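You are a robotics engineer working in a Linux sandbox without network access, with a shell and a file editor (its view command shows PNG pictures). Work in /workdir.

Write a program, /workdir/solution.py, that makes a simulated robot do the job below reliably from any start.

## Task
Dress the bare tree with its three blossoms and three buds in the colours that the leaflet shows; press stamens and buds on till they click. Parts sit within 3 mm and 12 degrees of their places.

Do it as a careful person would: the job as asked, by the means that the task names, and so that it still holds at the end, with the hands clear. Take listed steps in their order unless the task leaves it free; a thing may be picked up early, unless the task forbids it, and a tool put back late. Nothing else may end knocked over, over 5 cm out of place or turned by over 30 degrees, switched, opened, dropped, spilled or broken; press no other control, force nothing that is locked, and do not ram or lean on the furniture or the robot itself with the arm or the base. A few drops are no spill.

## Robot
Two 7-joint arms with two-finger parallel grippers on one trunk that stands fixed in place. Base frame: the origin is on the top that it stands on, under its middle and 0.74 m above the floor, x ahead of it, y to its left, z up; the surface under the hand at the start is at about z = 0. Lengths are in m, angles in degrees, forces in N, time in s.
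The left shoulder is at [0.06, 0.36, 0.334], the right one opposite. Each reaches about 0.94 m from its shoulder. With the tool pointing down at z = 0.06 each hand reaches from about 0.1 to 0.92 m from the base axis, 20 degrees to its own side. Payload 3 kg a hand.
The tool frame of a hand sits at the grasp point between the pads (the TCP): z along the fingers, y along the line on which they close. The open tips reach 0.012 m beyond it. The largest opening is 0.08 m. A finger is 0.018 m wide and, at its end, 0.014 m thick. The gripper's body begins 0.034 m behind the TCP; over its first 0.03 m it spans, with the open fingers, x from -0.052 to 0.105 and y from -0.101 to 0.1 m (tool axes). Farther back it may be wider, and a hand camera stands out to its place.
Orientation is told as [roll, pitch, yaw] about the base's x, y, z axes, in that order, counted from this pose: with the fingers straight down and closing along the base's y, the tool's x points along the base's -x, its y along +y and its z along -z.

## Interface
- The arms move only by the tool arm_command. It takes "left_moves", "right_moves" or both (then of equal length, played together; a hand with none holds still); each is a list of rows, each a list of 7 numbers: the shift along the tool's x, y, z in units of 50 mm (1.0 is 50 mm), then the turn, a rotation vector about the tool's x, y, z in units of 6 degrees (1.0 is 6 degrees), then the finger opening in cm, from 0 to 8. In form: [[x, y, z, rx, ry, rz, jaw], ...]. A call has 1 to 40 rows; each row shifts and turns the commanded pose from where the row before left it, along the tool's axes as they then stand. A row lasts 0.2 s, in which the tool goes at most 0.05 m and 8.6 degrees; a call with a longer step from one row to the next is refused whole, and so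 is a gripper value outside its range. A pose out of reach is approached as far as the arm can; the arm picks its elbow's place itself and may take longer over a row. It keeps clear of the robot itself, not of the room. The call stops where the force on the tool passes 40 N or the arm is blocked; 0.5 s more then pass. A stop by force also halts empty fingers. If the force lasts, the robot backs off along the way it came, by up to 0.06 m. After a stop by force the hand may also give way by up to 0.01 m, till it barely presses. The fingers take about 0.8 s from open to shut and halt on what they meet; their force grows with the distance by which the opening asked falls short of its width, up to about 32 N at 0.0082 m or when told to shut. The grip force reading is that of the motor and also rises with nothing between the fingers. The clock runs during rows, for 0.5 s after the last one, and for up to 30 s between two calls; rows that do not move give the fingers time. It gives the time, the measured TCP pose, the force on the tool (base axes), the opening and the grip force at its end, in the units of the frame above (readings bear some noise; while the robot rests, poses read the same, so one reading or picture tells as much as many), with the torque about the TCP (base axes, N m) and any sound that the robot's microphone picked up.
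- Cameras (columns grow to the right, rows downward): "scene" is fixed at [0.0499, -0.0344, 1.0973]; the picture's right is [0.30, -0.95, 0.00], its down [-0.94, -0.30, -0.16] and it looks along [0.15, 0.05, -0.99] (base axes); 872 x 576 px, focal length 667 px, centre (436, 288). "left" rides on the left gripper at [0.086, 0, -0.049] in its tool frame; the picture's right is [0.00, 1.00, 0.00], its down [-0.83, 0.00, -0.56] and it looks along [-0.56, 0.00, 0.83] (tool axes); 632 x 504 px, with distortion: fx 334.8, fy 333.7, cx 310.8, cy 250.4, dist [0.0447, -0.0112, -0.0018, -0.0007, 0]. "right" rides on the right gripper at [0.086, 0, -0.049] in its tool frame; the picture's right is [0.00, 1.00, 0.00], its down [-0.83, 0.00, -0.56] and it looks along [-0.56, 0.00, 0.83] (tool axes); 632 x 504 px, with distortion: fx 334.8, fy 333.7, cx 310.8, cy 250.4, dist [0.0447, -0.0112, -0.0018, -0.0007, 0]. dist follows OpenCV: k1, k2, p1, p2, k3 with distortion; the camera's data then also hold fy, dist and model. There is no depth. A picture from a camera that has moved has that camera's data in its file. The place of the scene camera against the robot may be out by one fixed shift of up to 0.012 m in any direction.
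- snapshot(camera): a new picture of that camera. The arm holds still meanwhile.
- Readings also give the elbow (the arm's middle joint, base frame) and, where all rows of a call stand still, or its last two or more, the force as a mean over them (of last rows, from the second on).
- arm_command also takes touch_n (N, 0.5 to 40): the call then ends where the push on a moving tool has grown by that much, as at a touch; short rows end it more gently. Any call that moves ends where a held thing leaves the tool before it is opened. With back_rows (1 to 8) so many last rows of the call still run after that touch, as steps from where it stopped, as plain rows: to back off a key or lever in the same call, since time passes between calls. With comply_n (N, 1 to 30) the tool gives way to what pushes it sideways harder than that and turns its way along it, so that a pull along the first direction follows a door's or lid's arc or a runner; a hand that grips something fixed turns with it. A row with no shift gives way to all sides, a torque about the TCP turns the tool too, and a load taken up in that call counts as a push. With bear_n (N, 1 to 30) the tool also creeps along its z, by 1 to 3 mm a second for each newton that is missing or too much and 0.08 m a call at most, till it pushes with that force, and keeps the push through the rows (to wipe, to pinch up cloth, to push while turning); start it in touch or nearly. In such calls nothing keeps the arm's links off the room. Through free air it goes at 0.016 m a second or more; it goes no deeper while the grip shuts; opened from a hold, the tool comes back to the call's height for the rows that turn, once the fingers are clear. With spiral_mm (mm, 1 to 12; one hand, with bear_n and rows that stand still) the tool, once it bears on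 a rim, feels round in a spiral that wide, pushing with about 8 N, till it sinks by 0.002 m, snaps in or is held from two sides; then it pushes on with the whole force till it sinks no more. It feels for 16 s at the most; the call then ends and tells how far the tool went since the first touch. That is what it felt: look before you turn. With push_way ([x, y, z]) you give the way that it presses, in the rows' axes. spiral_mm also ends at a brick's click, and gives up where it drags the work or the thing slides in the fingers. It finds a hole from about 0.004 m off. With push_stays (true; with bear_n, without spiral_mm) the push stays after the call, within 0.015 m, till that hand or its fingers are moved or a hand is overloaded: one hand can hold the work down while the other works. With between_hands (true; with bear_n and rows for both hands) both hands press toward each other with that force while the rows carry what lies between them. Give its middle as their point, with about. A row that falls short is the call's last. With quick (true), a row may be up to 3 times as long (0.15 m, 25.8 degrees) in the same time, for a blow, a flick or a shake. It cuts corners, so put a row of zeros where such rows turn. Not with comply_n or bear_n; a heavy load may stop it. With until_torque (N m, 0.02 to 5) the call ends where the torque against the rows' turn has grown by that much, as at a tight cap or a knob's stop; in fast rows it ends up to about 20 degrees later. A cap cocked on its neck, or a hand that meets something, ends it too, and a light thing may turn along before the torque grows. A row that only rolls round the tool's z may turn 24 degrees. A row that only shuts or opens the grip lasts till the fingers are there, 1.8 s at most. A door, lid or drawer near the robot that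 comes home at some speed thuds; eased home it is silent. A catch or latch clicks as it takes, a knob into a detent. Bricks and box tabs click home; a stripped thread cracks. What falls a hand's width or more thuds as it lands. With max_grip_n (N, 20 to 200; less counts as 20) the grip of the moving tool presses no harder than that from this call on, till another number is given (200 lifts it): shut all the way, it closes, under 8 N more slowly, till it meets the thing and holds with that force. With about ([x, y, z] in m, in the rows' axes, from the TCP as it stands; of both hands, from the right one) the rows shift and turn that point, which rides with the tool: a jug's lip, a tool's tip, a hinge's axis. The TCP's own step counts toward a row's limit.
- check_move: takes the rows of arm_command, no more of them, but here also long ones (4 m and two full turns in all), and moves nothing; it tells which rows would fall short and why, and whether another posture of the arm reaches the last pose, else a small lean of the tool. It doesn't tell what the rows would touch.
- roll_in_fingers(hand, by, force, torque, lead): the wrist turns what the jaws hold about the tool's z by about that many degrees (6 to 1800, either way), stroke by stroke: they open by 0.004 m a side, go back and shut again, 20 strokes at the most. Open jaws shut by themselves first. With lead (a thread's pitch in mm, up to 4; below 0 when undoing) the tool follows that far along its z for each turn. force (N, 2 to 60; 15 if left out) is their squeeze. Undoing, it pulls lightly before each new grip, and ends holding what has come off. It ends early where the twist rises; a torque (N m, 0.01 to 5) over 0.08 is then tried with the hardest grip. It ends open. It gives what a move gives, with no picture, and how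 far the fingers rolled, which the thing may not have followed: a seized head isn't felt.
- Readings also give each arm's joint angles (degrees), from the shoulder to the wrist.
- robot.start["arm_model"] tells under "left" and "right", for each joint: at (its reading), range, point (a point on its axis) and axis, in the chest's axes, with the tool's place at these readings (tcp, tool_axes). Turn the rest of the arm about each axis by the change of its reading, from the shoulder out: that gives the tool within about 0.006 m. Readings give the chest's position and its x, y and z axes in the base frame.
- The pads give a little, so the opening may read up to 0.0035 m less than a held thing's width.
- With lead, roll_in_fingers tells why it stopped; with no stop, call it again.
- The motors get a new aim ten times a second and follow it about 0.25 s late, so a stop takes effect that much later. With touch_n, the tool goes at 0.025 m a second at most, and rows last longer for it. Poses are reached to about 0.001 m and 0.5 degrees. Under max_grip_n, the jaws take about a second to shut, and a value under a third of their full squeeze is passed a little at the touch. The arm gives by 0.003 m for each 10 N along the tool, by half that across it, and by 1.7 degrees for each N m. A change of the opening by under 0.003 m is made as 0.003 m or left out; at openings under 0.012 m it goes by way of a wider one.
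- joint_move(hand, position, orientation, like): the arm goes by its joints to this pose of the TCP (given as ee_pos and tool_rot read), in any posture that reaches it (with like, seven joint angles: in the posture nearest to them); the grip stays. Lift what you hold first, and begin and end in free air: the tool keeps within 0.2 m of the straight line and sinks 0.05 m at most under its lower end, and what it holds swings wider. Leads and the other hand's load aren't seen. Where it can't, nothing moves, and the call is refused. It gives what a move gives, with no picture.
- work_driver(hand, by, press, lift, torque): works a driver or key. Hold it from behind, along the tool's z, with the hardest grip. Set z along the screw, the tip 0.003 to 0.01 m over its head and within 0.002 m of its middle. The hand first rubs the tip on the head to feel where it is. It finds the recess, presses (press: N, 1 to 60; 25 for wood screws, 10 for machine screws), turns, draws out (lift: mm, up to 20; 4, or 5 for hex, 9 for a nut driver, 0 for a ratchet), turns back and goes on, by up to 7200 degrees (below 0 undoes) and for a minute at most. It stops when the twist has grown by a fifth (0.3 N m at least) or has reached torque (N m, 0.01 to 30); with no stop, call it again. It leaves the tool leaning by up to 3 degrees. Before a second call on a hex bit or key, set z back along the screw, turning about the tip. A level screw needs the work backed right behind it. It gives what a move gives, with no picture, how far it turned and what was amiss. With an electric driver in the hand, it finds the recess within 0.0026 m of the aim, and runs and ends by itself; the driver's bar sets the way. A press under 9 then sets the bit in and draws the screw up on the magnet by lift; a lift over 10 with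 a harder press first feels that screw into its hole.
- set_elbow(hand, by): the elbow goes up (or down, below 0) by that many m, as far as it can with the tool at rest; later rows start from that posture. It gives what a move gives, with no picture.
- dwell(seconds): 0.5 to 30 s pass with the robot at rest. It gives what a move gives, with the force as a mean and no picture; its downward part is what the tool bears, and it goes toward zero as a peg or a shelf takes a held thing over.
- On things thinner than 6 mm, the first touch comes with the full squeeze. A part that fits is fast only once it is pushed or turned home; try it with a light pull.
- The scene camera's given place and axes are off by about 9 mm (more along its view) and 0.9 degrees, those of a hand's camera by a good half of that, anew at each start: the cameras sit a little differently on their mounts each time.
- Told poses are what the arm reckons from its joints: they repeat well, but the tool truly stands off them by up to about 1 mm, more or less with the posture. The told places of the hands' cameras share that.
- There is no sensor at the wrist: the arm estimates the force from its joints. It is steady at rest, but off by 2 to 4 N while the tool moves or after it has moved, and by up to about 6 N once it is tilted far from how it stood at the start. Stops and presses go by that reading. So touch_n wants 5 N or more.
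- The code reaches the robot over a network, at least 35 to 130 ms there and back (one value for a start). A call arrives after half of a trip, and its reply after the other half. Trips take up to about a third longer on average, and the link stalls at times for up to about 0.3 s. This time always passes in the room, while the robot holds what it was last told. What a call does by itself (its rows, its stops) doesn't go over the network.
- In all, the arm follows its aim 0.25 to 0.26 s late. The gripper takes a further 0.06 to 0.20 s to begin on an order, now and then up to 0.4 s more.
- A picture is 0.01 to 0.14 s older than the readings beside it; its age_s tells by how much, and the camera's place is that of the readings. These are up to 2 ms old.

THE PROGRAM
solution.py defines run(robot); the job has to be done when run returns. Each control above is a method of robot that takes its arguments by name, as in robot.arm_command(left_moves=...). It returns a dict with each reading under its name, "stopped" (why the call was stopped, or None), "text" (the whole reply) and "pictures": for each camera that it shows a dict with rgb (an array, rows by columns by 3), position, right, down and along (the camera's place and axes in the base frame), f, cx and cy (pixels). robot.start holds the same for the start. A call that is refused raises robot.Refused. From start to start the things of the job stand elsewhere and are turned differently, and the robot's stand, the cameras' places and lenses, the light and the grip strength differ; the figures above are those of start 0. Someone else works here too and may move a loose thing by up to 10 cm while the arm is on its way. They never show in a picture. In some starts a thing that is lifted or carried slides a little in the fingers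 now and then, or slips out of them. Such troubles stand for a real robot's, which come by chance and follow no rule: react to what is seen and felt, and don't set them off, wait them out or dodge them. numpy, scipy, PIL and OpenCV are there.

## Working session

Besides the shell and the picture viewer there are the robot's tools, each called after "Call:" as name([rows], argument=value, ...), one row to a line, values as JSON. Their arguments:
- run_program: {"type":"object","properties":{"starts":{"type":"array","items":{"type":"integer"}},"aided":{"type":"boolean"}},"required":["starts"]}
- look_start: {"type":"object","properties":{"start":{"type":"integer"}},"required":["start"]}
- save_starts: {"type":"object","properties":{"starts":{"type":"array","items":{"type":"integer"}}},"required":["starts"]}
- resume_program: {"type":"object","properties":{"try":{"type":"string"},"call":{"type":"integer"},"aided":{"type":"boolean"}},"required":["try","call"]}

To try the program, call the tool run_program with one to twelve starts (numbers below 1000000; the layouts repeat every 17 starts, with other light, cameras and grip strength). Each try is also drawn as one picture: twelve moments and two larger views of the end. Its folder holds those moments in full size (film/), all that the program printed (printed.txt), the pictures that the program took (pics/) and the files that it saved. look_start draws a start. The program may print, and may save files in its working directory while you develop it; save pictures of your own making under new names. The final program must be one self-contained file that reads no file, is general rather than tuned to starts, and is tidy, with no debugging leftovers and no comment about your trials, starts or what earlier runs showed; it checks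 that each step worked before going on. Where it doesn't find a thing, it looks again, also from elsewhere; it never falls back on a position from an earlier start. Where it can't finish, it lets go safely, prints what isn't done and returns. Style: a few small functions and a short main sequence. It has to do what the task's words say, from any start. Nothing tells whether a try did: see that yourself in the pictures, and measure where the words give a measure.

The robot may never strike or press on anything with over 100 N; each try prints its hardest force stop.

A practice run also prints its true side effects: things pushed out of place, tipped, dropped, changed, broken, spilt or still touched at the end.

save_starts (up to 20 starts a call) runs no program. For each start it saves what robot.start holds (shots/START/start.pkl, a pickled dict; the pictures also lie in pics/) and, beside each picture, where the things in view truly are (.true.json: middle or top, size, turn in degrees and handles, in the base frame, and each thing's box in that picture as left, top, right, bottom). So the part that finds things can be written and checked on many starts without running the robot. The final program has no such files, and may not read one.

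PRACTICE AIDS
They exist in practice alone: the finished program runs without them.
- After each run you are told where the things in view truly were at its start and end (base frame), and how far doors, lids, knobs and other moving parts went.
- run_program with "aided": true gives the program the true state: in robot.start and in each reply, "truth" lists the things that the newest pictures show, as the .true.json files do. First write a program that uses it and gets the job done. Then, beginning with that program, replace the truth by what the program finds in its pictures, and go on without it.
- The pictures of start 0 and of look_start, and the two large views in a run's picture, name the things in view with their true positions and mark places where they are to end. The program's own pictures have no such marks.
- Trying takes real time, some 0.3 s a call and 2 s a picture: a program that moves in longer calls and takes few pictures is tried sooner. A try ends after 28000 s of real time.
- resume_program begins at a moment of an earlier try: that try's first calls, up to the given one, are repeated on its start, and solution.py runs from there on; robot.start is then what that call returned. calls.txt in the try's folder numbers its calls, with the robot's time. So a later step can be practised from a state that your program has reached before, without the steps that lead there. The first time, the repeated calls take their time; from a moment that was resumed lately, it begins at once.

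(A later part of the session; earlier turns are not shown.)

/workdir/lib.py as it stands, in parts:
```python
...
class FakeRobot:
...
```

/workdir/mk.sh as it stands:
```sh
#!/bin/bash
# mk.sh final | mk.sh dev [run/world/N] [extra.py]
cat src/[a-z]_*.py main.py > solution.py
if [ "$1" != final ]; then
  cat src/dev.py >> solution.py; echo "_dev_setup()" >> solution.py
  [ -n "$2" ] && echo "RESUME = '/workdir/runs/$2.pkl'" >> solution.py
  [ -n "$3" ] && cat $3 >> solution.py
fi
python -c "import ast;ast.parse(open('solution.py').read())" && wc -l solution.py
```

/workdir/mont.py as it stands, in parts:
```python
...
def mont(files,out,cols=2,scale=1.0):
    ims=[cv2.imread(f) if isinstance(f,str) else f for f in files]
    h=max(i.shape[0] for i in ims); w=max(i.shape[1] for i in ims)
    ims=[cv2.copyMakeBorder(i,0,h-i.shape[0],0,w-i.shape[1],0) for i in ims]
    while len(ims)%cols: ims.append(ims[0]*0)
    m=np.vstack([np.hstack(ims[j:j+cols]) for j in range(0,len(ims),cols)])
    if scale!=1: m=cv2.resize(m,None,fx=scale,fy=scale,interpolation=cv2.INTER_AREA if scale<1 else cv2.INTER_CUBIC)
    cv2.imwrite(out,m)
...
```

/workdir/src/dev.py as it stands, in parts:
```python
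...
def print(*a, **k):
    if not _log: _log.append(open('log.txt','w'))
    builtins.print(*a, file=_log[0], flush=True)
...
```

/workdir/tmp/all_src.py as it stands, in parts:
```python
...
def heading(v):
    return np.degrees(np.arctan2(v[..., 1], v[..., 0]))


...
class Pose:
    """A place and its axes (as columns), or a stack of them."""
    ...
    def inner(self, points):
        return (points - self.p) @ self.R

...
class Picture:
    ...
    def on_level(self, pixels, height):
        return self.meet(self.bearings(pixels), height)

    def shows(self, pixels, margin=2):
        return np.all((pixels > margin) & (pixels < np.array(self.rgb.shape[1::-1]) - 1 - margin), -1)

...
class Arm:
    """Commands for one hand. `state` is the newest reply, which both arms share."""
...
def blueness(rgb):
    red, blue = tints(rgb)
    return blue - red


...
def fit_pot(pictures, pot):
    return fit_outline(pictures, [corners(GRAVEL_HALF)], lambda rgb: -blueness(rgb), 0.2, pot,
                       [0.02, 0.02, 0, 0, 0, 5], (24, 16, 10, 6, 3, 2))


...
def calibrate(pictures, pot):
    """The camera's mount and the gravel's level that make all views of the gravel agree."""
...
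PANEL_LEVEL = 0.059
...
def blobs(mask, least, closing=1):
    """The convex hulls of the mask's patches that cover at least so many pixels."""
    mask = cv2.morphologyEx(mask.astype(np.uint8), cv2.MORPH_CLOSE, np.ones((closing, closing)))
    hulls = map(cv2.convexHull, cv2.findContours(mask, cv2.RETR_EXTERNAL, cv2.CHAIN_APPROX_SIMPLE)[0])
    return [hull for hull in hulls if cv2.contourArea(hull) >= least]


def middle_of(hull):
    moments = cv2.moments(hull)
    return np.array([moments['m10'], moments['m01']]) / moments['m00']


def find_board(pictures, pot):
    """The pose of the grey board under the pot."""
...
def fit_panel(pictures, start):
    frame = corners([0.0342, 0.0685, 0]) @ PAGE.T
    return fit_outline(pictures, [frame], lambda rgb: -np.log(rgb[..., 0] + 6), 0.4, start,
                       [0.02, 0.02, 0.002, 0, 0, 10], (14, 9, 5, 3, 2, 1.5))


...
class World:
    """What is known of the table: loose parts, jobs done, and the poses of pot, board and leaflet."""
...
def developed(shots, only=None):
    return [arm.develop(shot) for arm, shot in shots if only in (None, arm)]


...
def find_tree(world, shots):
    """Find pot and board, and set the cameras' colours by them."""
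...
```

```bash
cd /workdir && cat main.py; cat ph1.py; cat lib.py; cat plan_test.py; cat sm.py fn.sh ed.py
```

```text
# ---------------------------------------------------------------- the job

ATTEMPTS = 14
PASSES = 3


def rise(world, level=0.27):
    """Both hands go straight up, clear of everything on the table."""
    for arm in world.arms:
        if arm.pose.p[2] < level - 0.01:
            arm.aim = arm.pose
            arm.glide(Pose(np.r_[arm.pose.p[:2], level], arm.pose.R), 0.02)


def set_up(world):
    """Find the tree, the leaflet and the parts; gives the jobs."""
    world.pot = world.board = world.panel = None
    rise(world, 0.4)
    shots = survey(world)
    find_tree(world, shots)
    close = [picture for arm in world.arms[::-1] for picture in study_tree(world, arm)]
    world.board, support = find_board(developed(shots), world.pot)
    world.panel = find_panel(developed(shots) + close, world.pot)
    if support < 0.3 or not world.panel:
        raise Trouble('the board or the leaflet is not to be seen')
    list_loose(world, developed(shots))
    world.upset = False
    return read_leaflet(world)


def take_stock(world):
    """Find everything afresh after an upset."""
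    rise(world)
    shots = survey(world)
    find_tree(world, shots)
    for arm in world.arms:
        if visit(world, arm, Pose(world.pot.p + 0.2 * UP, attitude(heading(world.pot.p - arm.chain.shoulder) / 2))):
            pot = track(arm.look(), world.pot, world.marks)
            world.pot = level_pose(*pot.p, heading(pot.R[:, 0]))
            break
    world.panel = find_panel(developed(shots), world.pot) or world.panel
    list_loose(world, developed(shots))
    world.upset = False


def awkwardness(world, part):
    """Least for the part that was handled last; before that, for the one with most room around it."""
    if world.focus is not None:
        return length(part.middle - world.focus)
    return -min(solid.distance(part.middle) for solid in world.obstacles(world.arms[0], but=part))


def locate(world, job):
    """A measured loose part for the job, looking closely and searching afresh as needed."""
    surveys = world.surveys + 2
    for _ in range(12):
        doubtful = [part for part in world.loose if not part.sure and part.kind.family == job.kind.family]
        part = min(filter(job.fits, world.loose), key=lambda part: awkwardness(world, part), default=None)
        if part and part.sure:
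            return part
        if part:
            world.focus = part.middle
            inspect(world, part)
        elif world.surveys < surveys:
            list_loose(world, developed(survey(world)))
        elif doubtful:
            inspect(world, doubtful[0])
    raise Trouble(f'no {job.colour} {job.kind.name} is to be found')


def advance(world, job):
    """Take the job's part once, and put it on its peg or else where it is better to take."""
    finishers = [arm for arm in world.arms if ways_to_peg(world, arm, job)]
    for arm in world.arms:
        if arm.holding:
            put_down(world, arm, finishers)
    part = locate(world, job)
    grip = best_grip(world, part, finishers)
    if not grip:
        part.sure = False
        raise Trouble(f'no hand can take the {part}')
    take(world, part, grip)
    if grip.regrips == 0:
        mount(world, grip.arm, job)
        world.done.append(job)


def attempt(world, step, *arguments):
    """What the step gives, or None after trouble."""
    try:
        return step(world, *arguments)
    except Trouble as trouble:
        print(f'Trying again: {trouble}.')
        world.upset |= isinstance(trouble, Upset)
        return None


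def dress(world, job):
    """Work at one job till it is done or the attempts are used up."""
    world.focus = None
    for arm in world.arms:
        arm.dead_ends.clear()
    for _ in range(ATTEMPTS):
        note_losses(world)
        attempt(world, *([take_stock] if world.upset else [advance, job]))
        if job in world.done:
            return


def retire(world, arm):
    """Put down what the hand still holds and take it away; tells that this is done."""
    note_losses(world)
    if arm.holding:
        put_down(world, arm, world.arms)
    park(world, arm)
    return True


def give_up(world, arm):
    """Lower the hand till it touches, let go there and rise."""
    start = arm.aim = arm.pose
    if arm.holding:
        arm.glide(Pose(start.p * [1, 1, 0], start.R), 0.005, touch_n=6)
        let_go(arm, start)
    rise(world, 0.35)


def clear_hands(world):
    for arm in world.arms:
        if not any(attempt(world, retire, arm) for _ in range(4)):
            attempt(world, give_up, arm)


def run(robot):
    state = dict(robot.start)
    world = World([Arm(robot, name, state) for name in ('left', 'right')])
    jobs = next(filter(None, (attempt(world, set_up) for _ in SHIFTS)), None)
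    if not jobs:
        print('Not done: the tree, its board or the leaflet could not be made out, so no part was moved.')
        return
    for k, job in PASSES * list(enumerate(jobs)):
        if job not in world.done and all(under in world.done for under in jobs[:k] if under.peg == job.peg):
            dress(world, job)
    clear_hands(world)
    left = [str(job) for job in jobs if job not in world.done]
    print(f'Not done: {", ".join(left)}.' if left else 'The tree is dressed.')
from lib import *
S=[([Picture(p,m,g) for p in ps],Part(LARGE if 'large' in k else SMALL,c,Pose(p,R)),y) for ps,m,g,k,c,p,R,y in pickle.load(open('tmp/phase.pkl','rb'))]
def report(name,f):
    e=np.array([f(P,r)-y for P,r,y in S]); mean=np.degrees(np.angle(np.exp(5j*np.radians(e)).mean()))/5; e=wrap(e-mean,72)
    print(name,'mean',mean.round(1),'std',e.std().round(1),np.sort(abs(e))[-5:].round(),[str(S[k][1]) for k in np.argsort(abs(e))[-2:]],flush=True)
def harm(v): 
    a=np.arange(v.shape[-1])*2*np.pi/v.shape[-1]; return np.degrees(np.angle(((v-v.mean(-1,keepdims=True))*np.exp(5j*a)).sum()))/5
if __name__=='__main__':
  for dz in (0,0.002,0.004):
    for dr in (0.001,0.002):
        report(f'reach {dz} {dr}',lambda P,r:harm(np.array([petal_reach(p,r.pose@Pose((r.kind.height-dz)*UP,np.eye(3)),r.kind.radius-dr,0.003) for p in P])))
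        def like(P,r):
            return harm(np.array([np.clip(likeness_to(p,circle(r.pose@Pose(0.005*UP,np.eye(3)),0.013))(p.sample(circle(r.pose@Pose((r.kind.height-dz)*UP,np.eye(3)),r.kind.radius-dr+0.001,120)[None]))[0],-1.5,0) for p in P]))
        report(f'like  {dz} {dr}',like)
import glob,pickle,os
src=''.join(open(f).read()+'\n' for f in sorted(glob.glob('src/[a-z]_*.py')))
exec(compile(src,'all_src','exec'))
open('tmp/all_src.py','w').write(src)
from mont import mont
np.set_printoptions(suppress=True, precision=4, linewidth=200)
def runs(pat='runs/00[89]*'):
    for f in sorted(glob.glob(pat+'/D.pkl')):
        D=pickle.load(open(f,'rb')); s=int(f.split('start')[1].split('/')[0])
        yield s,D
LAY=pickle.load(open('tmp/layouts.pkl','rb'))
def draw(p,pose,bodies,half=40,scale=3,col=(255,255,0),centre=None):
    uv=p.project(pose.p if centre is None else centre); M=np.array([[scale,0,scale*(half-uv[0])],[0,scale,scale*(half-uv[1])]])
    im=cv2.warpAffine(np.clip(p.rgb[...,::-1]*1.3,0,255).astype(np.uint8),M,(2*half*scale,)*2,flags=cv2.INTER_CUBIC)
    for b in bodies:
        pts,_=outline(p,pose.outer(b))
        for q in p.project(pts)@M[:,:2].T+M[:,2]:
            x,y=np.round(q).astype(int)
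            if 0<=x<len(im) and 0<=y<len(im): im[y,x]=col
    return im
C=pickle.load(open('tmp/C.pkl','rb')); W=pickle.load(open('tmp/W.pkl','rb'))
def pic(s,d): return Picture(d['pic'],C[s,d['h']][0],W[s]['g'][d['h']])
def scatter(groups,lim,size=700):
    im=np.full((size,size,3),255,np.uint8)
    P=lambda x,y:(int((x-lim[0])/(lim[1]-lim[0])*size),int((lim[3]-y)/(lim[3]-lim[2])*size))
    for v in np.arange(-3,3,0.1 if lim[1]-lim[0]<1.6 else 0.5):
        cv2.line(im,P(v,-9),P(v,9),(225,)*3); cv2.line(im,P(-9,v),P(9,v),(225,)*3)
        cv2.putText(im,f'{v:.1f}',(P(v,0)[0],size-3),0,0.35,(0,0,0)); cv2.putText(im,f'{v:.1f}',(0,P(0,v)[1]),0,0.35,(0,0,0))
    for pts,col,r in groups:
        for x,y in pts: cv2.circle(im,P(x,y),r,col,-1)
    return im
class FakeRobot:
    def __init__(s,n): s.start=pickle.load(open(f'shots/{n%17}/start.pkl','rb'))
def fake_world(s):
    r=FakeRobot(s); st=dict(r.start); w=World([Arm(r,n,st) for n in('left','right')])
    T=LAY[s%17]
    if s in W: w.pot=Pose(*C[s,'left'][1:]); w.board=Pose(*W[s]['board']); w.panel=Pose(*W[s]['panel'])
    return w
KIND={'large petal ring':LARGE,'small petal ring':SMALL,'stamen':STAMEN,'flower bud':BUD}
def closeups(pat='runs/01[12]*'):
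    for f in sorted(glob.glob(pat+'/cal.pkl')):
        c=pickle.load(open(f,'rb')); D=pickle.load(open(f.replace('cal.pkl','D.pkl'),'rb')); s=int(f.split('start')[1].split('/')[0])
        w=fake_world(s)
        for k in('pot','board','panel'): setattr(w,k,Pose(*c[k]))
        for tag in sorted({d['tag'] for d in D if d['tag'].startswith('part')}):
            dd=[d for d in D if d['tag']==tag]
            if len(dd)<2: continue
            P=[Picture(d['pic'],*c['m'][d['h']]) for d in dd]
            aim=P[0].on_level(P[0].middle,0.015)[0]
            t=min([t for d in dd for t in d['truth'] if t['name'] in KIND],key=lambda t:length(aim-t['centre']))
            yield s,w,P,t
def true_axis(t): return turn(UP,t['yaw'])@turn([1,0,0],t['tilt'])@UP
def _dev():
    g=dict(globals()); exec(open('src/dev.py').read(),g); return g['restore']
restore=_dev()
def run_world(folder,n):
    s=int(folder.split('start')[-1]); r=FakeRobot(s); st=dict(r.start); w=World([Arm(r,k,st) for k in('left','right')])
    ks=sorted(int(f[:-4]) for f in os.listdir(folder+'/world')); k=max([k for k in ks if k<=n] or ks[:1])
    w.jobs=restore(w,f'{folder}/world/{k}.pkl'); return w
def shots_of(folder): return {d['n']:d for d in pickle.load(open(folder+'/D.pkl','rb'))}
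def marked(folder,word):
    """(snapshot, line) for the log lines that begin with the word"""
    D=shots_of(folder); import re; n=0
    for l in open(folder+'/log.txt'):
        m=re.match(r'   \[(\d+)\]',l)
        if m: n=int(m[1])
        elif l.startswith(word) and n+1 in D: yield D[n+1],l.strip()
def at_shot(folder,d):
    w=run_world(folder,d['n']); arm=w.arms[d['h']=='right']; arm.state.update(d['state']); return w,arm,arm.develop(d['pic'])
from lib import *
import sys,time
class Fake:
    class Refused(Exception): pass
    def __init__(s,n):
        s.start=pickle.load(open(f'shots/{n%17}/start.pkl','rb')); s.moves=0
    def joint_move(s,hand,position,orientation,like):
        s.moves+=1
        return {'stopped':None,hand+'_ee_pos':position,hand+'_tool_rot':orientation,hand+'_joint angles':like}
def layout(s,seed=0):
    r=Fake(s); st=dict(r.start); w=World([Arm(r,n,st) for n in('left','right')]); T=LAY[s]
    lf=np.array([t for t in T if 'leaflet' in t['name']][0]['centre']); b=np.array(([t['centre'] for t in T if 'board' in t['name']]+[{12:[.35,-.03,0],13:[.3,.02,0],14:[.35,.07,0]}.get(s)])[0])
    lf0=np.array([t for t in LAY[0] if 'leaflet' in t['name']][0]['centre'])
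    w.board=level_pose(*b[:2],0.009); w.pot=level_pose(b[0]-0.03,b[1],0.046); w.panel=Pose(W[17]['panel'][0]-lf0+lf,np.eye(3))
    rng=np.random.default_rng(seed+s)
    for t in T:
        if t['name'] in KIND:
            k=KIND[t['name']]; ax=true_axis(t)
            if k.family=='ring' and t['tilt']>5:
                off=np.array(t['centre'])-b; e=abs(off[:2])-BOARD_HALF[:2]; i=e.argmax(); d=np.zeros(3); d[i]=np.sign(off[i]); ax=UP*np.cos(np.radians(t['tilt']))+d*np.sin(np.radians(t['tilt']))
            elif t['tilt']==90 and seed: ax=turn(UP,rng.uniform(0,360))@ax
            w.loose.append(Part(k,'x',standing(k,np.array(t['centre']),ax),True))
    for a in w.arms: a.swing(a.parking,a.parked_joints[0])
    return r,w
import lib
G=lib.__dict__; orig=G['travel']
def tv(world,arm,goal,joints):
    try: orig(world,arm,goal,joints)
    except Trouble as e:
        obs=world.obstacles(arm)+world.floor(); hand=hand_spheres(max(arm.jaw,arm.width),arm.load)
        for nm,q,told in(('from',arm.joints,arm.pose),('to  ',joints,goal)):
            pts,_,t=arm.chain.forward(q[None])
            H=np.array([hand_gaps([o],t,hand)[0] for o in obs]); L=np.array([link_gaps([o],arm,q[None])[0] for o in obs])
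            print('  ',arm.name,nm,np.round(told.p,3),np.round(Rotation.from_matrix(told.R@TOOL_DOWN).as_euler('xyz',degrees=True)).astype(int),np.round(q).astype(int),f'hand {H.min()*1000:.0f}',np.round(obs[H.argmin()].pose.p,2),f'link {L.min()*1000:.0f}',np.round(obs[L.argmin()].pose.p,2))
        raise
G['travel']=tv
if __name__=='__main__':
  for s in map(int,sys.argv[2:]):
    r,w=layout(s,int(sys.argv[1])); t0=time.time(); out=[]
    for job in [Job(p,k,'x') for k in(LARGE,SMALL,STAMEN) for p in range(3)]+[Job(p,BUD,'x') for p in(3,4,5)]:
        fin=[a for a in w.arms if ways_to_peg(w,a,job)]
        part=[p for p in w.loose if p.kind is job.kind][0]; line=f"{job.kind.name[:2]}{job.peg}[{''.join(a.name[0] for a in fin)}]"
        for a in w.arms: a.dead_ends=[]
        for it in range(6):
            try:
                for a in w.arms: a.snap=lambda:None; a.look=lambda:None; a.jaw=0.04; a.state[a.name+'_width']=0.04
                look_twice(w,part.middle)
                g=best_grip(w,part,fin)
                if not g: line+=f' NOGRIP{part.middle}'; w.loose.remove(part); break
                a=g.arm; line+=f' {a.name[0]}{g.cost:.0f}'
                a.jaw=g.jaw; go(w,a,approach(g.tool),g.joints); w.loose.remove(part); a.load=g.load; a.jaw=0; a.state[a.name+'_width']=g.widths[0]
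                if g.regrips==0:
                    go(w,a,*ways_to_peg(w,a,job)[0]); a.load=None; break
                tool,j,part=best_way_down(w,a,fin); go(w,a,approach(tool),j); a.load=None; w.loose.append(part)
            except Trouble as e:
                line+=f' TROUBLE {e} {part.middle}'
                if part not in w.loose: w.loose.append(part)
                for a in w.arms: a.load=None
        if part in w.loose: w.loose.remove(part); line+=' FAILED'
        w.done.append(job); out.append(line)
    print(s,f'{time.time()-t0:.0f}s',r.moves,' | '.join(out),flush=True)
import sys,glob,re
for f in sorted(glob.glob('runs/'+sys.argv[1]+'*/log.txt')):
    L=open(f).read().split('\n'); n=0; ev=[]
    for l in L:
        m=re.match(r'   \[(\d+)\]',l)
        if m: n=int(m[1])
        if l.startswith(('TROUBLE','Trying again')): ev.append(f'{n}: {l[l.index(" ",7):]}')
        if 'REFUSED' in l: ev.append(f'{n}: refused')
        if re.search('HEARD (?!snap)',l): ev.append(f'{n}: '+l[l.index('HEARD'):])
        if 'passed its limit' in l or 'blocked' in l or 'fell short' in l: ev.append(f'{n}: '+l[l.index('stopped'):][:70] if 'stopped' in l else l[-70:])
        if l.startswith('Not done'): ev.append(l)
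    c=lambda w:sum(l.startswith(w) for l in L)
    print(f[5:-8],'grips',c('GRIP'),'spirals',sum('it sank' in l or 'felt' in l for l in L),'|',' | '.join(ev[:int(sys.argv[2]) if sys.argv[2:] else 14]))
f () 
{ 
    awk -v a=$2 -v b=$3 '{if(match($0,/^   \[[0-9]+\]/)){n=substr($0,5,RLENGTH-5)+0} if(n>=a&&n<=b)print}' runs/$1/log.txt | sed -E "s/joint_move it found no way there; nothing moved//; s/'(hand|position|orientation)': //g; s/F\[[^]]*\] //; s/t=[0-9.]+ //" | cut -c1-${4:-170}
}
def sub(f,a,b):
    s=open(f).read(); assert s.count(a)==1,(f,a,s.count(a)); open(f,'w').write(s.replace(a,b))
def between(f,a,b,new):
    s=open(f).read(); i=s.index(a); k=s.index(b,i) if b else len(s); open(f,'w').write(s[:i]+new+s[k:])
```

View /workdir/start0/pics/000_scene.png

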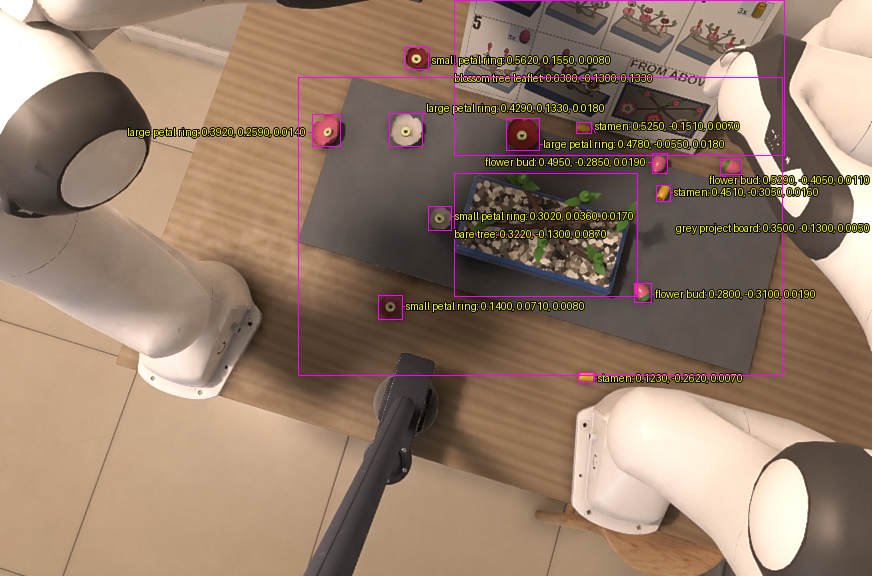

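```bash
cd /workdir && cp -r src tmp/src_025 && cp main.py tmp/src_025/ && bash mk.sh final && cp solution.py tmp/solution_025.py && grep -n "^print\|    print" solution.py
```

```text
1705 solution.py
1652:        print(f'Trying again: {trouble}.')
1698:        print('Not done: the tree, its board or the leaflet could not be made out, so no part was moved.')
1705:    print(f'Not done: {", ".join(left)}.' if left else 'The tree is dressed.')
```

Call:
run_program(starts=[6,12,13,14])

```text
start 6: the program ran to its end; ended at 3839 s after 2340 calls; force stops 2, the hardest at 40 N; side effects: tree bud2 on the floor; picture: runs/025_start6/film.png
truly, at the start (base frame, m): large petal ring middle [0.319, 0.514, 0.009], turned 125.0 degrees; small petal ring middle [0.493, 0.315, 0.017], turned -71.0 degrees; small petal ring middle [0.423, 0.462, 0.01], turned 30.0 degrees; large petal ring middle [0.166, 0.462, 0.009], turned 21.0 degrees; small petal ring middle [0.367, 0.364, 0.017], turned 137.0 degrees; stamen middle [0.494, -0.026, 0.016], turned -105.0 degrees; stamen middle [0.446, -0.055, 0.016], turned -119.0 degrees; flower bud middle [0.21, -0.299, 0.019], turned 133.0 degrees; blossom tree leaflet middle [0.63, 0.07, 0.133], turned -90.0 degrees; grey project board middle [0.35, 0.07, 0.005], turned -90.0 degrees; bare tree middle [0.322, 0.07, 0.087], turned -90.0 degrees
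truly, at the end (base frame, m): large petal ring middle [0.298, 0.162, 0.122], turned 135.0 degrees; small petal ring middle [0.298, 0.162, 0.13], turned -172.0 degrees; large petal ring middle [0.284, 0.074, 0.136], turned -95.0 degrees; small petal ring middle [0.284, 0.074, 0.144], turned -83.0 degrees; large petal ring middle [0.291, -0.014, 0.116], turned 80.0 degrees; small petal ring middle [0.29, -0.014, 0.124], turned -3.0 degrees; stamen middle [0.494, -0.026, 0.016], turned -105.0 degrees; flower bud middle [0.364, 0.128, 0.159], turned -25.0 degrees; stamen middle [0.407, -0.327, 0.007], turned -35.0 degrees; flower bud middle [0.36, 0.036, 0.171], turned -135.0 degrees; stamen middle [0.446, -0.055, 0.016], turned -119.0 degrees
ow stamen.
Trying again: no hand can take the yellow stamen.
Trying again: no hand can take the yellow stamen.
Trying again: no hand can take the yellow stamen.
Trying again: no hand can take the yellow stamen.
Trying again: no hand can take the yellow stamen.
Trying again: no hand can take the yellow stamen.
Trying again: no hand can take the yellow stamen.
Trying again: no hand can take the yellow stamen.
Trying again: no hand can take the yellow stamen.
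Trying again: no hand can take the yellow stamen.
Trying again: no hand can take the yellow stamen.
Trying again: no hand can take the yellow stamen.
Trying again: no hand can take the yellow stamen.
Trying again: no hand can take the yellow stamen.
Trying again: no hand can take the yellow stamen.
Trying again: no hand can take the yellow stamen.
Trying again: no hand can take the yellow stamen.
Trying again: no hand can take the yellow stamen.
Trying again: no hand can take the yellow stamen.
Trying again: no hand can take the yellow stamen.
Trying again: no hand can take the yellow stamen.
Trying again: no hand can take the yellow stamen.
Trying again: no hand can take the yellow stamen.
Trying again: no hand can take the yellow stamen.
Trying again: no hand can take the yellow stamen.
Trying again: no hand can take the yellow stamen.
Trying again: no hand can take the yellow stamen.
Trying again: no hand can take the yellow stamen.
Trying again: no hand can take the yellow stamen.
Trying again: no hand can take the yellow stamen.
Trying again: no hand can take the yellow stamen.
Trying again: no hand can take the yellow stamen.
Trying again: no hand can take the yellow stamen.
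Trying again: no hand can take the yellow stamen.
Trying again: no hand can take the yellow stamen.
Trying again: no hand can take the yellow stamen.
Trying again: no pink bud is to be found.
Trying again: no pink bud is to be found.
Trying again: no pink bud is to be found.
Trying again: no pink bud is to be found.
Trying again: no pink bud is to be found.
Trying again: no pink bud is to be found.
Trying again: no pink bud is to be found.
Trying again: no pink bud is to be found.
Trying again: no pink bud is to be found.
Trying again: no pink bud is to be found.
Trying again: no pink bud is to be found.
Trying again: no pink bud is to be found.
Trying again: no pink bud is to be found.
Trying again: no pink bud is to be found.
Not done: yellow stamen on peg 1, yellow stamen on peg 2, yellow stamen on peg 3, pink bud on peg 6.

start 12: the program ran to its end; ended at 196 s after 152 calls; force stops 0; side effects: none; picture: runs/025_start12/film.png
truly, at the start (base frame, m): large petal ring middle [0.47, 0.286, 0.018], turned -65.0 degrees; small petal ring middle [0.09, 0.163, 0.008], turned 155.0 degrees; large petal ring middle [0.388, 0.317, 0.018], turned 92.0 degrees; small petal ring middle [0.426, 0.069, 0.017], turned 1.0 degrees; large petal ring middle [0.304, 0.186, 0.018], turned 24.0 degrees; small petal ring middle [0.271, 0.374, 0.008], turned -14.0 degrees; stamen middle [0.49, -0.273, 0.016], turned -155.0 degrees; flower bud middle [0.372, -0.405, 0.02], turned 93.0 degrees; stamen middle [0.175, -0.2, 0.007], turned -65.0 degrees; flower bud middle [0.246, -0.199, 0.02], turned 114.0 degrees; stamen middle [0.307, -0.233, 0.016], turned 102.0 degrees; flower bud middle [0.491, -0.374, 0.02], turned -28.0 degrees; blossom tree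 leaflet middle [0.625, -0.05, 0.133], turned -89.0 degrees
truly, at the end (base frame, m): large petal ring middle [0.47, 0.286, 0.018], turned -65.0 degrees; small petal ring middle [0.09, 0.163, 0.008], turned 155.0 degrees; large petal ring middle [0.388, 0.317, 0.018], turned 92.0 degrees; small petal ring middle [0.426, 0.069, 0.017], turned 1.0 degrees; small petal ring middle [0.271, 0.374, 0.008], turned -14.0 degrees; stamen middle [0.49, -0.273, 0.016], turned -155.0 degrees; flower bud middle [0.372, -0.405, 0.02], turned 93.0 degrees; stamen middle [0.175, -0.2, 0.007], turned -65.0 degrees; flower bud middle [0.246, -0.199, 0.02], turned 114.0 degrees; stamen middle [0.307, -0.233, 0.016], turned 102.0 degrees; flower bud middle [0.491, -0.374, 0.02], turned -28.0 degrees; bare tree middle [0.322, -0.03, 0.087], turned -90.0 degrees; grey project board middle [0.35, -0.03, 0.005], turned -90.0 degrees; blossom tree leaflet middle [0.625, -0.05, 0.133], turned -89.0 degrees
Trying again: the board or the leaflet is not to be seen.
Trying again: the board or the leaflet is not to be seen.
Trying again: the board or the leaflet is not to be seen.
Trying again: the board or the leaflet is not to be seen.
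Not done: the tree, its board or the leaflet could not be made out, so no part was moved.

start 13: the program ran to its end; ended at 1378 s after 881 calls; force stops 0; side effects: none; picture: runs/025_start13/film.png
truly, at the start (base frame, m): large petal ring middle [0.3, 0.23, 0.018], turned -90.0 degrees; small petal ring middle [0.21, 0.285, 0.017], turned 139.0 degrees; large petal ring middle [0.419, 0.315, 0.018], turned 106.0 degrees; small petal ring middle [0.14, 0.13, 0.01], turned 51.0 degrees; large petal ring middle [0.109, 0.222, 0.009], turned -48.0 degrees; small petal ring middle [0.404, 0.394, 0.017], turned -66.0 degrees; stamen middle [0.3, -0.317, 0.016], turned -155.0 degrees; flower bud middle [0.335, -0.262, 0.019], turned 123.0 degrees; stamen middle [0.402, -0.237, 0.016], turned -109.0 degrees; flower bud middle [0.354, -0.335, 0.019], turned -103.0 degrees; stamen middle [0.246, -0.376, 0.007], turned 42.0 degrees; flower bud middle [0.177, -0.242, 0.019], turned 163.0 degrees; blossom tree leaflet middle [0.58, 0.02, 0.133], turned -90.0 degrees
truly, at the end (base frame, m): large petal ring middle [0.248, 0.112, 0.122], turned -150.0 degrees; small petal ring middle [0.248, 0.112, 0.13], turned -122.0 degrees; large petal ring middle [0.235, 0.024, 0.136], turned -4.0 degrees; small petal ring middle [0.235, 0.024, 0.144], turned 11.0 degrees; large petal ring middle [0.241, -0.064, 0.116], turned 62.0 degrees; small petal ring middle [0.24, -0.064, 0.124], turned -90.0 degrees; stamen middle [0.24, -0.064, 0.136], turned -24.0 degrees; flower bud middle [0.31, -0.014, 0.171], turned -24.0 degrees; stamen middle [0.234, 0.024, 0.156], turned -54.0 degrees; flower bud middle [0.31, -0.088, 0.151], turned 5.0 degrees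; stamen middle [0.248, 0.112, 0.142], turned 124.0 degrees; flower bud middle [0.314, 0.078, 0.159], turned -5.0 degrees
Trying again: the board or the leaflet is not to be seen.
Trying again: the board or the leaflet is not to be seen.
Trying again: the fingers missed the white large ring.
Trying again: the fingers missed the white large ring.
Trying again: the fingers missed the white large ring.
Trying again: the fingers missed the white large ring.
Trying again: the fingers missed the white large ring.
Trying again: the fingers missed the white large ring.
Trying again: the fingers missed the white large ring.
Trying again: the fingers missed the white large ring.
Trying again: the fingers missed the white large ring.
Trying again: the fingers missed the white large ring.
Trying again: the fingers missed the white large ring.
Trying again: the fingers missed the white large ring.
Trying again: the fingers missed the white large ring.
Trying again: the fingers missed the white large ring.
Trying again: the right arm stopped on its way.
Trying again: the right arm stopped on its way.
Trying again: the right arm stopped on its way.
Trying again: the right arm stopped on its way.
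The tree is dressed.

start 14: the program ran to its end; ended at 207 s after 153 calls; force stops 0; side effects: none; picture: runs/025_start14/film.png
truly, at the start (base frame, m): large petal ring middle [0.35, 0.28, 0.018], turned -90.0 degrees; small petal ring middle [0.311, 0.461, 0.01], turned 145.0 degrees; large petal ring middle [0.396, 0.498, 0.009], turned 123.0 degrees; small petal ring middle [0.218, 0.23, 0.017], turned 104.0 degrees; large petal ring middle [0.189, 0.402, 0.013], turned 97.0 degrees; small petal ring middle [0.467, 0.25, 0.017], turned -148.0 degrees; stamen middle [0.171, -0.127, 0.007], turned -111.0 degrees; flower bud middle [0.452, -0.3, 0.019], turned -160.0 degrees; stamen middle [0.201, -0.144, 0.016], turned 103.0 degrees; flower bud middle [0.398, -0.304, 0.019], turned 104.0 degrees; stamen middle [0.457, -0.246, 0.016], turned -109.0 degrees; flower bud middle [0.213, 0.011, 0.019], turned 125.0 degrees; blossom tree leaflet middle [0.615, 0.093, 0.133], turned -91.0 degrees
truly, at the end (base frame, m): large petal ring middle [0.396, 0.498, 0.009], turned 123.0 degrees; large petal ring middle [0.189, 0.402, 0.013], turned 97.0 degrees; small petal ring middle [0.467, 0.25, 0.017], turned -148.0 degrees; stamen middle [0.171, -0.127, 0.007], turned -111.0 degrees; flower bud middle [0.452, -0.3, 0.019], turned -160.0 degrees; stamen middle [0.201, -0.144, 0.016], turned 103.0 degrees; flower bud middle [0.398, -0.304, 0.019], turned 104.0 degrees; stamen middle [0.457, -0.246, 0.016], turned -109.0 degrees; flower bud middle [0.213, 0.011, 0.019], turned 125.0 degrees; bare tree middle [0.322, 0.07, 0.087], turned -90.0 degrees; grey project board middle [0.35, 0.07, 0.005], turned -90.0 degrees; blossom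 tree leaflet middle [0.615, 0.093, 0.133], turned -91.0 degrees
Trying again: the board or the leaflet is not to be seen.
Trying again: the board or the leaflet is not to be seen.
Trying again: the board or the leaflet is not to be seen.
Trying again: the board or the leaflet is not to be seen.
Not done: the tree, its board or the leaflet could not be made out, so no part was moved.
```

```bash
cd /workdir; for s in 6 12 13 14; do echo == $s; ls runs/025_start$s; ls runs/025_start$s/pics | wc -l; uniq -c runs/025_start$s/printed.txt | head -30; done; head -c 1500 runs/025_start12/calls.txt; ls runs/025_start12/pics | head; cat runs/025_start12/pics/$(ls runs/025_start12/pics | grep json | sed -n 5p)
```

```text
== 6
calls.txt
film
film.png
pics
printed.txt
solution.py
1896
      1 Trying again: the fingers missed the white large ring.
      1 Trying again: the fingers missed the pink small ring.
     41 Trying again: no hand can take the yellow stamen.
      1 Trying again: the pink bud has slipped out of the fingers.
      1 Trying again: the fingers missed the pink bud.
     14 Trying again: no pink bud is to be found.
     42 Trying again: no hand can take the yellow stamen.
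     14 Trying again: no pink bud is to be found.
     42 Trying again: no hand can take the yellow stamen.
     14 Trying again: no pink bud is to be found.
      1 Not done: yellow stamen on peg 1, yellow stamen on peg 2, yellow stamen on peg 3, pink bud on peg 6.
== 12
calls.txt
film
film.png
pics
printed.txt
solution.py
140
      4 Trying again: the board or the leaflet is not to be seen.
      1 Not done: the tree, its board or the leaflet could not be made out, so no part was moved.
== 13
calls.txt
film
film.png
pics
printed.txt
solution.py
406
      2 Trying again: the board or the leaflet is not to be seen.
     14 Trying again: the fingers missed the white large ring.
      4 Trying again: the right arm stopped on its way.
      1 The tree is dressed.
== 14
calls.txt
film
film.png
pics
printed.txt
solution.py
140
      4 Trying again: the board or the leaflet is not to be seen.
      1 Not done: the tree, its board or the leaflet could not be made out, so no part was moved.
1 2.0 s arm_command
2 3.5 s arm_command
3 5.2 s joint_move
4 6.5 s joint_move
5 7.7 s joint_move
6 7.7 s snapshot
7 9.1 s joint_move
8 9.1 s snapshot
9 11.2 s joint_move
10 11.2 s snapshot
11 12.5 s joint_move
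12 12.5 s snapshot
13 15.1 s joint_move
14 16.6 s joint_move
15 16.6 s snapshot
16 18.0 s joint_move
17 18.0 s snapshot
18 20.1 s joint_move
19 20.2 s snapshot
20 21.4 s joint_move
21 21.6 s snapshot
22 25.0 s joint_move
23 25.0 s snapshot
24 27.4 s joint_move
25 27.4 s snapshot
26 29.8 s joint_move
27 29.8 s snapshot
28 32.2 s joint_move
29 32.2 s snapshot
30 33.7 s joint_move
31 33.8 s snapshot
32 35.7 s joint_move
33 35.8 s snapshot
34 39.5 s joint_move
35 42.9 s joint_move
36 42.9 s snapshot
37 45.2 s joint_move
38 45.3 s snapshot
39 47.7 s joint_move
40 47.8 s snapshot
41 49.8 s joint_move
42 49.8 s snapshot
43 51.2 s joint_move
44 51.3 s snapshot
45 53.2 s joint_move
46 53.2 s snapshot
47 57.2 s arm_command
48 59.7 s joint_move
49 59.8 s snapshot
50 60.9 s joint_move
51 63.3 s joint_move
52 63.4 s snapshot
53 66.4 s joint_move
54 68.2 s joint_move
55 68.2 s snapshot
56 71.6 s joint_move
57 71.7 s snapshot
58 74.0 s joint_move
59 74.1 s snapshot
60 76.5 s joint_move
61 76.5 s snapshot
62 78.8 s joint_move
63 78.9 s snapshot
64 80.4 s joint_move
65 80.5 s snapshot
66 82.4 s joint_move
67 82.5 s snapshot
68 86.5 s joint_move
69 89.8 s joint_move
70 89.8 s snapshot
71 92.2 s joint_move
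72 92.2 s snapshot
73 94.6 s joint_move
74 94.7 s snapshot
75 96.8 s joint_move
76 000_left.json
000_left.png
000_right.json
000_right.png
000_scene.json
000_scene.png
007_left.json
007_left.png
009_left.json
009_left.png
{"position": [0.3108, 0.42, 0.394], "right": [-0.0888, 0.996, -0.0026], "down": [0.9586, 0.0847, -0.2717], "along": [-0.2704, -0.0265, -0.9624], "f": 334.8, "cx": 310.8, "cy": 250.4, "fy": 333.7, "dist": [0.0447, -0.0112, -0.0018, -0.0007, 0], "model": "radial", "age_s": 0.031}
```

View /workdir/runs/025_start6/film.png

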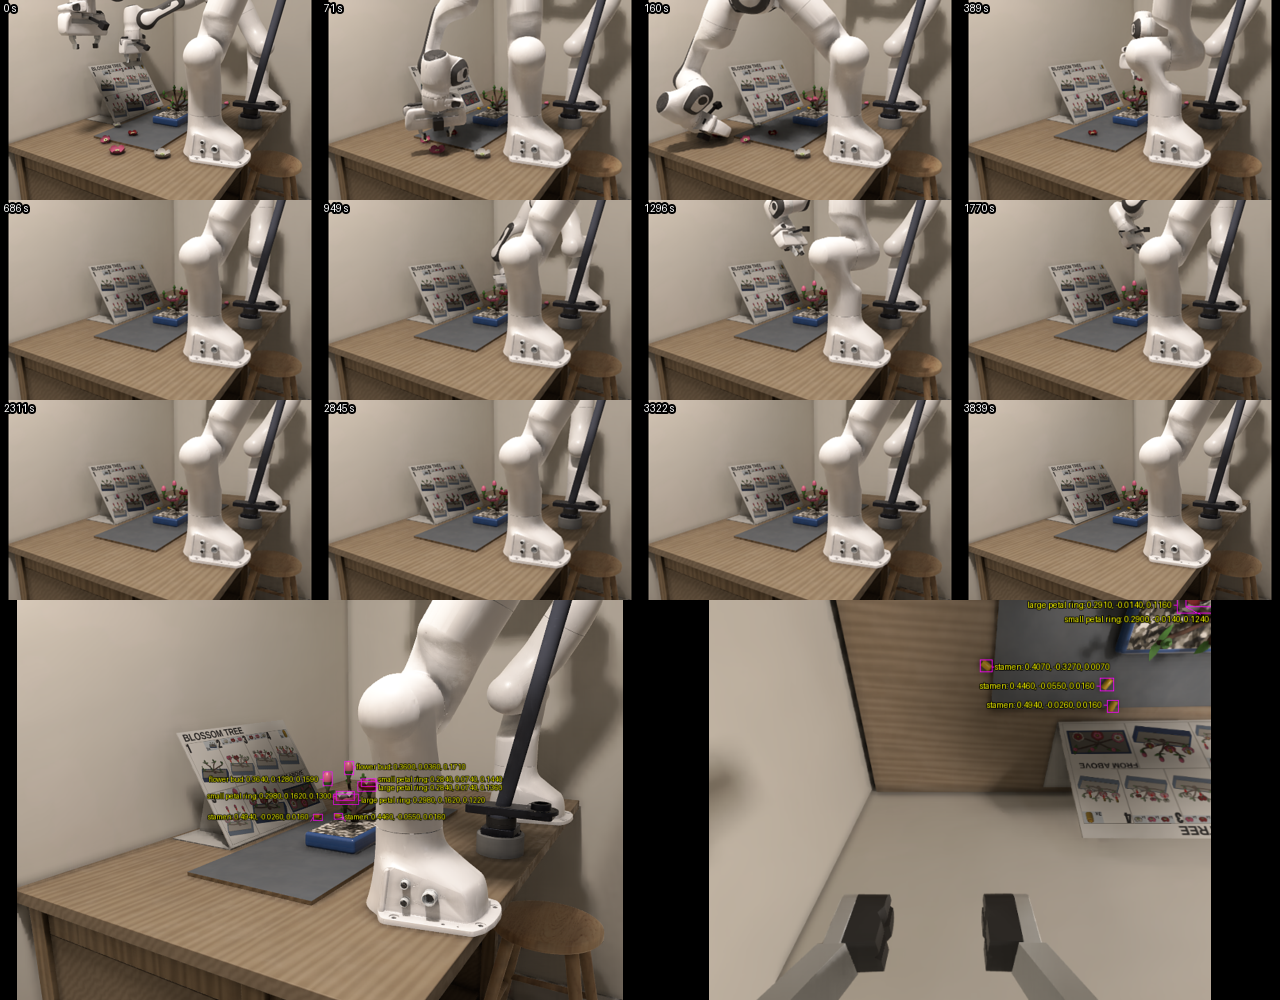

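View /workdir/runs/025_start12/film.png

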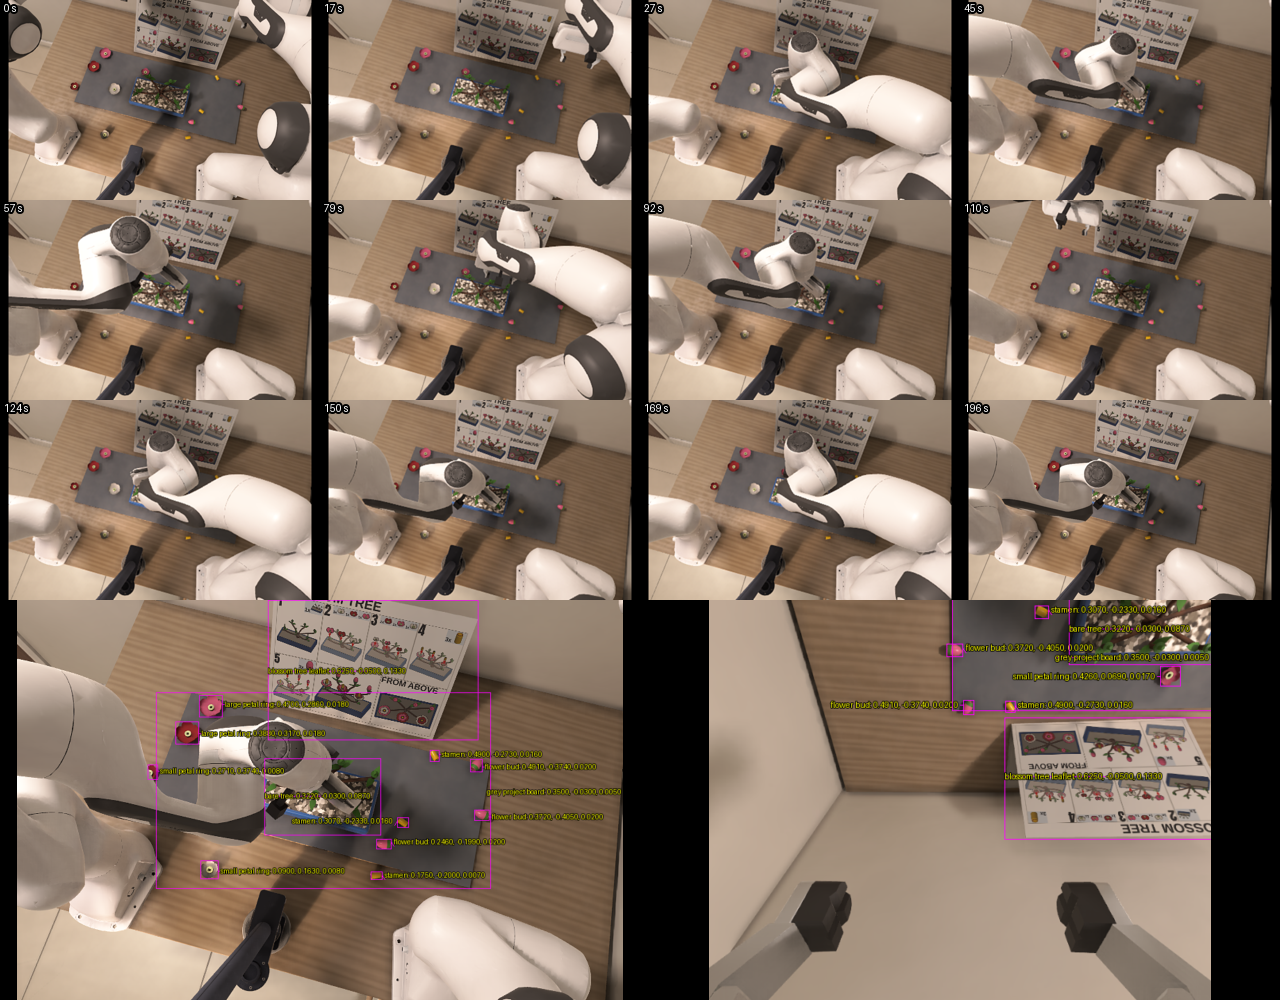

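```bash
cd /workdir && cat >> lib.py <<'EOF'
import json
def saved(folder,lo=1,hi=10**6):
    """(number, hand, shot) from a run's own pics folder"""
    out=[]
    for f in sorted(glob.glob(folder+'/pics/*.json'),key=lambda f:int(os.path.basename(f).split('_')[0])):
        n,h=os.path.basename(f)[:-5].split('_')[:2]
        if lo<=int(n)<=hi and h in('left','right') and 'true' not in f:
            d=json.load(open(f)); d['rgb']=cv2.imread(f[:-5]+'.png')[...,::-1]; out.append((int(n),h,d))
    return out
EOF
cat > su.py <<'EOF'
from lib import *
import sys
for s in sys.argv[1:]:
    folder=s; n=int(s.split('start')[-1]); S=saved(folder,1,47)
    r=FakeRobot(n); st=dict(r.start); w=World([Arm(r,k,st) for k in('left','right')]); A={a.name:a for a in w.arms}
    shots=[(A[h],d) for _,h,d in S if d['position'][2]>0.27 and _<=22]; close=[(A[h],d) for _,h,d in S if _>22]
    print(folder,len(shots),len(close))
    find_tree(w,shots); print('pot',w.pot.p,'board',w.board.p,[a.gains for a in w.arms])
    cp=[]
    for a in w.arms[::-1]:
        P=developed(close,a)[:6]; a.mount,level=calibrate(P,w.pot); w.pot,sup=fit_pot(P,Pose(np.r_[w.pot.p[:2],level],w.pot.R)); cp+=P
    b,sup=find_board(developed(shots),w.pot); print('board',b.p,heading(b.R[:,0]),sup)
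    for p in developed(shots)+cp:
        for hull in blobs(blueness(p.rgb) > 0.2, 1200, 9):
            place = p.on_level(middle_of(hull), PANEL_LEVEL)[0]
            if w.pot.inner(place)[0]>0.1:
                f=fit_panel([p],Pose(place,w.pot.R)); print('  panel cand',place,p.shows(hull).all(),f[0].p,round(f[1],2))
    cv2.imwrite(f'tmp/su_{n}.png',mont([np.clip(p.rgb[...,::-1],0,255).astype(np.uint8) for p in developed(shots)],4)[::2,::2] if 0 else np.vstack([np.hstack([cv2.resize(np.clip(p.rgb[...,::-1],0,255).astype(np.uint8),None,fx=.6,fy=.6) for p in developed(shots)[k:k+4]]) for k in(0,4)]))
EOF
OMP_NUM_THREADS=1 python su.py runs/025_start12 runs/025_start13 runs/025_start14
```

```text
runs/025_start12 7 9
pot [ 0.326 -0.032  0.046] board [ 0.3516 -0.0354  0.009 ] [array([0.9112, 1.    , 1.0468], dtype=float32), array([0.9398, 1.    , 1.0454], dtype=float32)]Traceback (most recent call last):
  File "/workdir/su.py", line 11, in <module>
    P=developed(close,a)[:6]; a.mount,level=calibrate(P,w.pot); w.pot,sup=fit_pot(P,Pose(np.r_[w.pot.p[:2],level],w.pot.R)); cp+=P
                                            ~~~~~~~~~^^^^^^^^^
  File "all_src", line 492, in calibrate
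lib.Trouble: the gravel is not seen well enough to calibrate a camera
```

```bash
cd /workdir && ls runs/025_start12/pics | grep json | tr '\n' ' ' | cut -c1-900; echo; sed -i 's/_<=22/_<=23/; s/if _>22/if _>23/' su.py; python - <<'EOF'
import os;os.chdir('/workdir')
from lib import *
for n,h,d in saved('runs/025_start12',1,48): print(n,h,d['position'])
EOF
```

```text
000_left.json 000_right.json 000_scene.json 007_left.json 009_left.json 012_left.json 014_left.json 018_right.json 020_right.json 022_right.json 024_right.json 027_right.json 030_right.json 032_right.json 034_right.json 037_right.json 039_right.json 043_left.json 046_left.json 048_left.json 050_left.json 053_left.json 055_left.json 059_left.json 063_left.json 066_right.json 069_right.json 071_right.json 073_right.json 076_right.json 078_right.json 080_right.json 084_left.json 087_left.json 089_left.json 091_left.json 094_left.json 096_left.json 100_left.json 104_left.json 106_left.json 109_right.json 113_right.json 115_right.json 117_right.json 120_right.json 122_right.json 124_right.json 126_right.json 129_right.json 132_left.json 135_left.json 137_left.json 139_left.json 141_left.json 144_left.json 147_left.json 151_right.json 153_right.json 155_right.json 158_right.json 160_right.json

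7 left [0.3983, 0.3405, 0.4091]
9 left [0.3108, 0.42, 0.394]
12 left [0.359, 0.0997, 0.4092]
14 left [0.2677, 0.1056, 0.3803]
18 right [0.3982, -0.3393, 0.4102]
20 right [0.3109, -0.4201, 0.3947]
22 right [0.3589, -0.0991, 0.4099]
24 right [0.2683, -0.1055, 0.3812]
27 right [0.2601, 0.0228, 0.2697]
30 right [0.249, -0.069, 0.2696]
32 right [0.3277, -0.1181, 0.2696]
34 right [0.3093, -0.1021, 0.3018]
37 right [0.3086, 0.0385, 0.3014]
39 right [0.2188, -0.0738, 0.2413]
43 left [0.325, 0.0555, 0.2693]
46 left [0.245, 0.0101, 0.2694]
48 left [0.2517, -0.0816, 0.2698]
```

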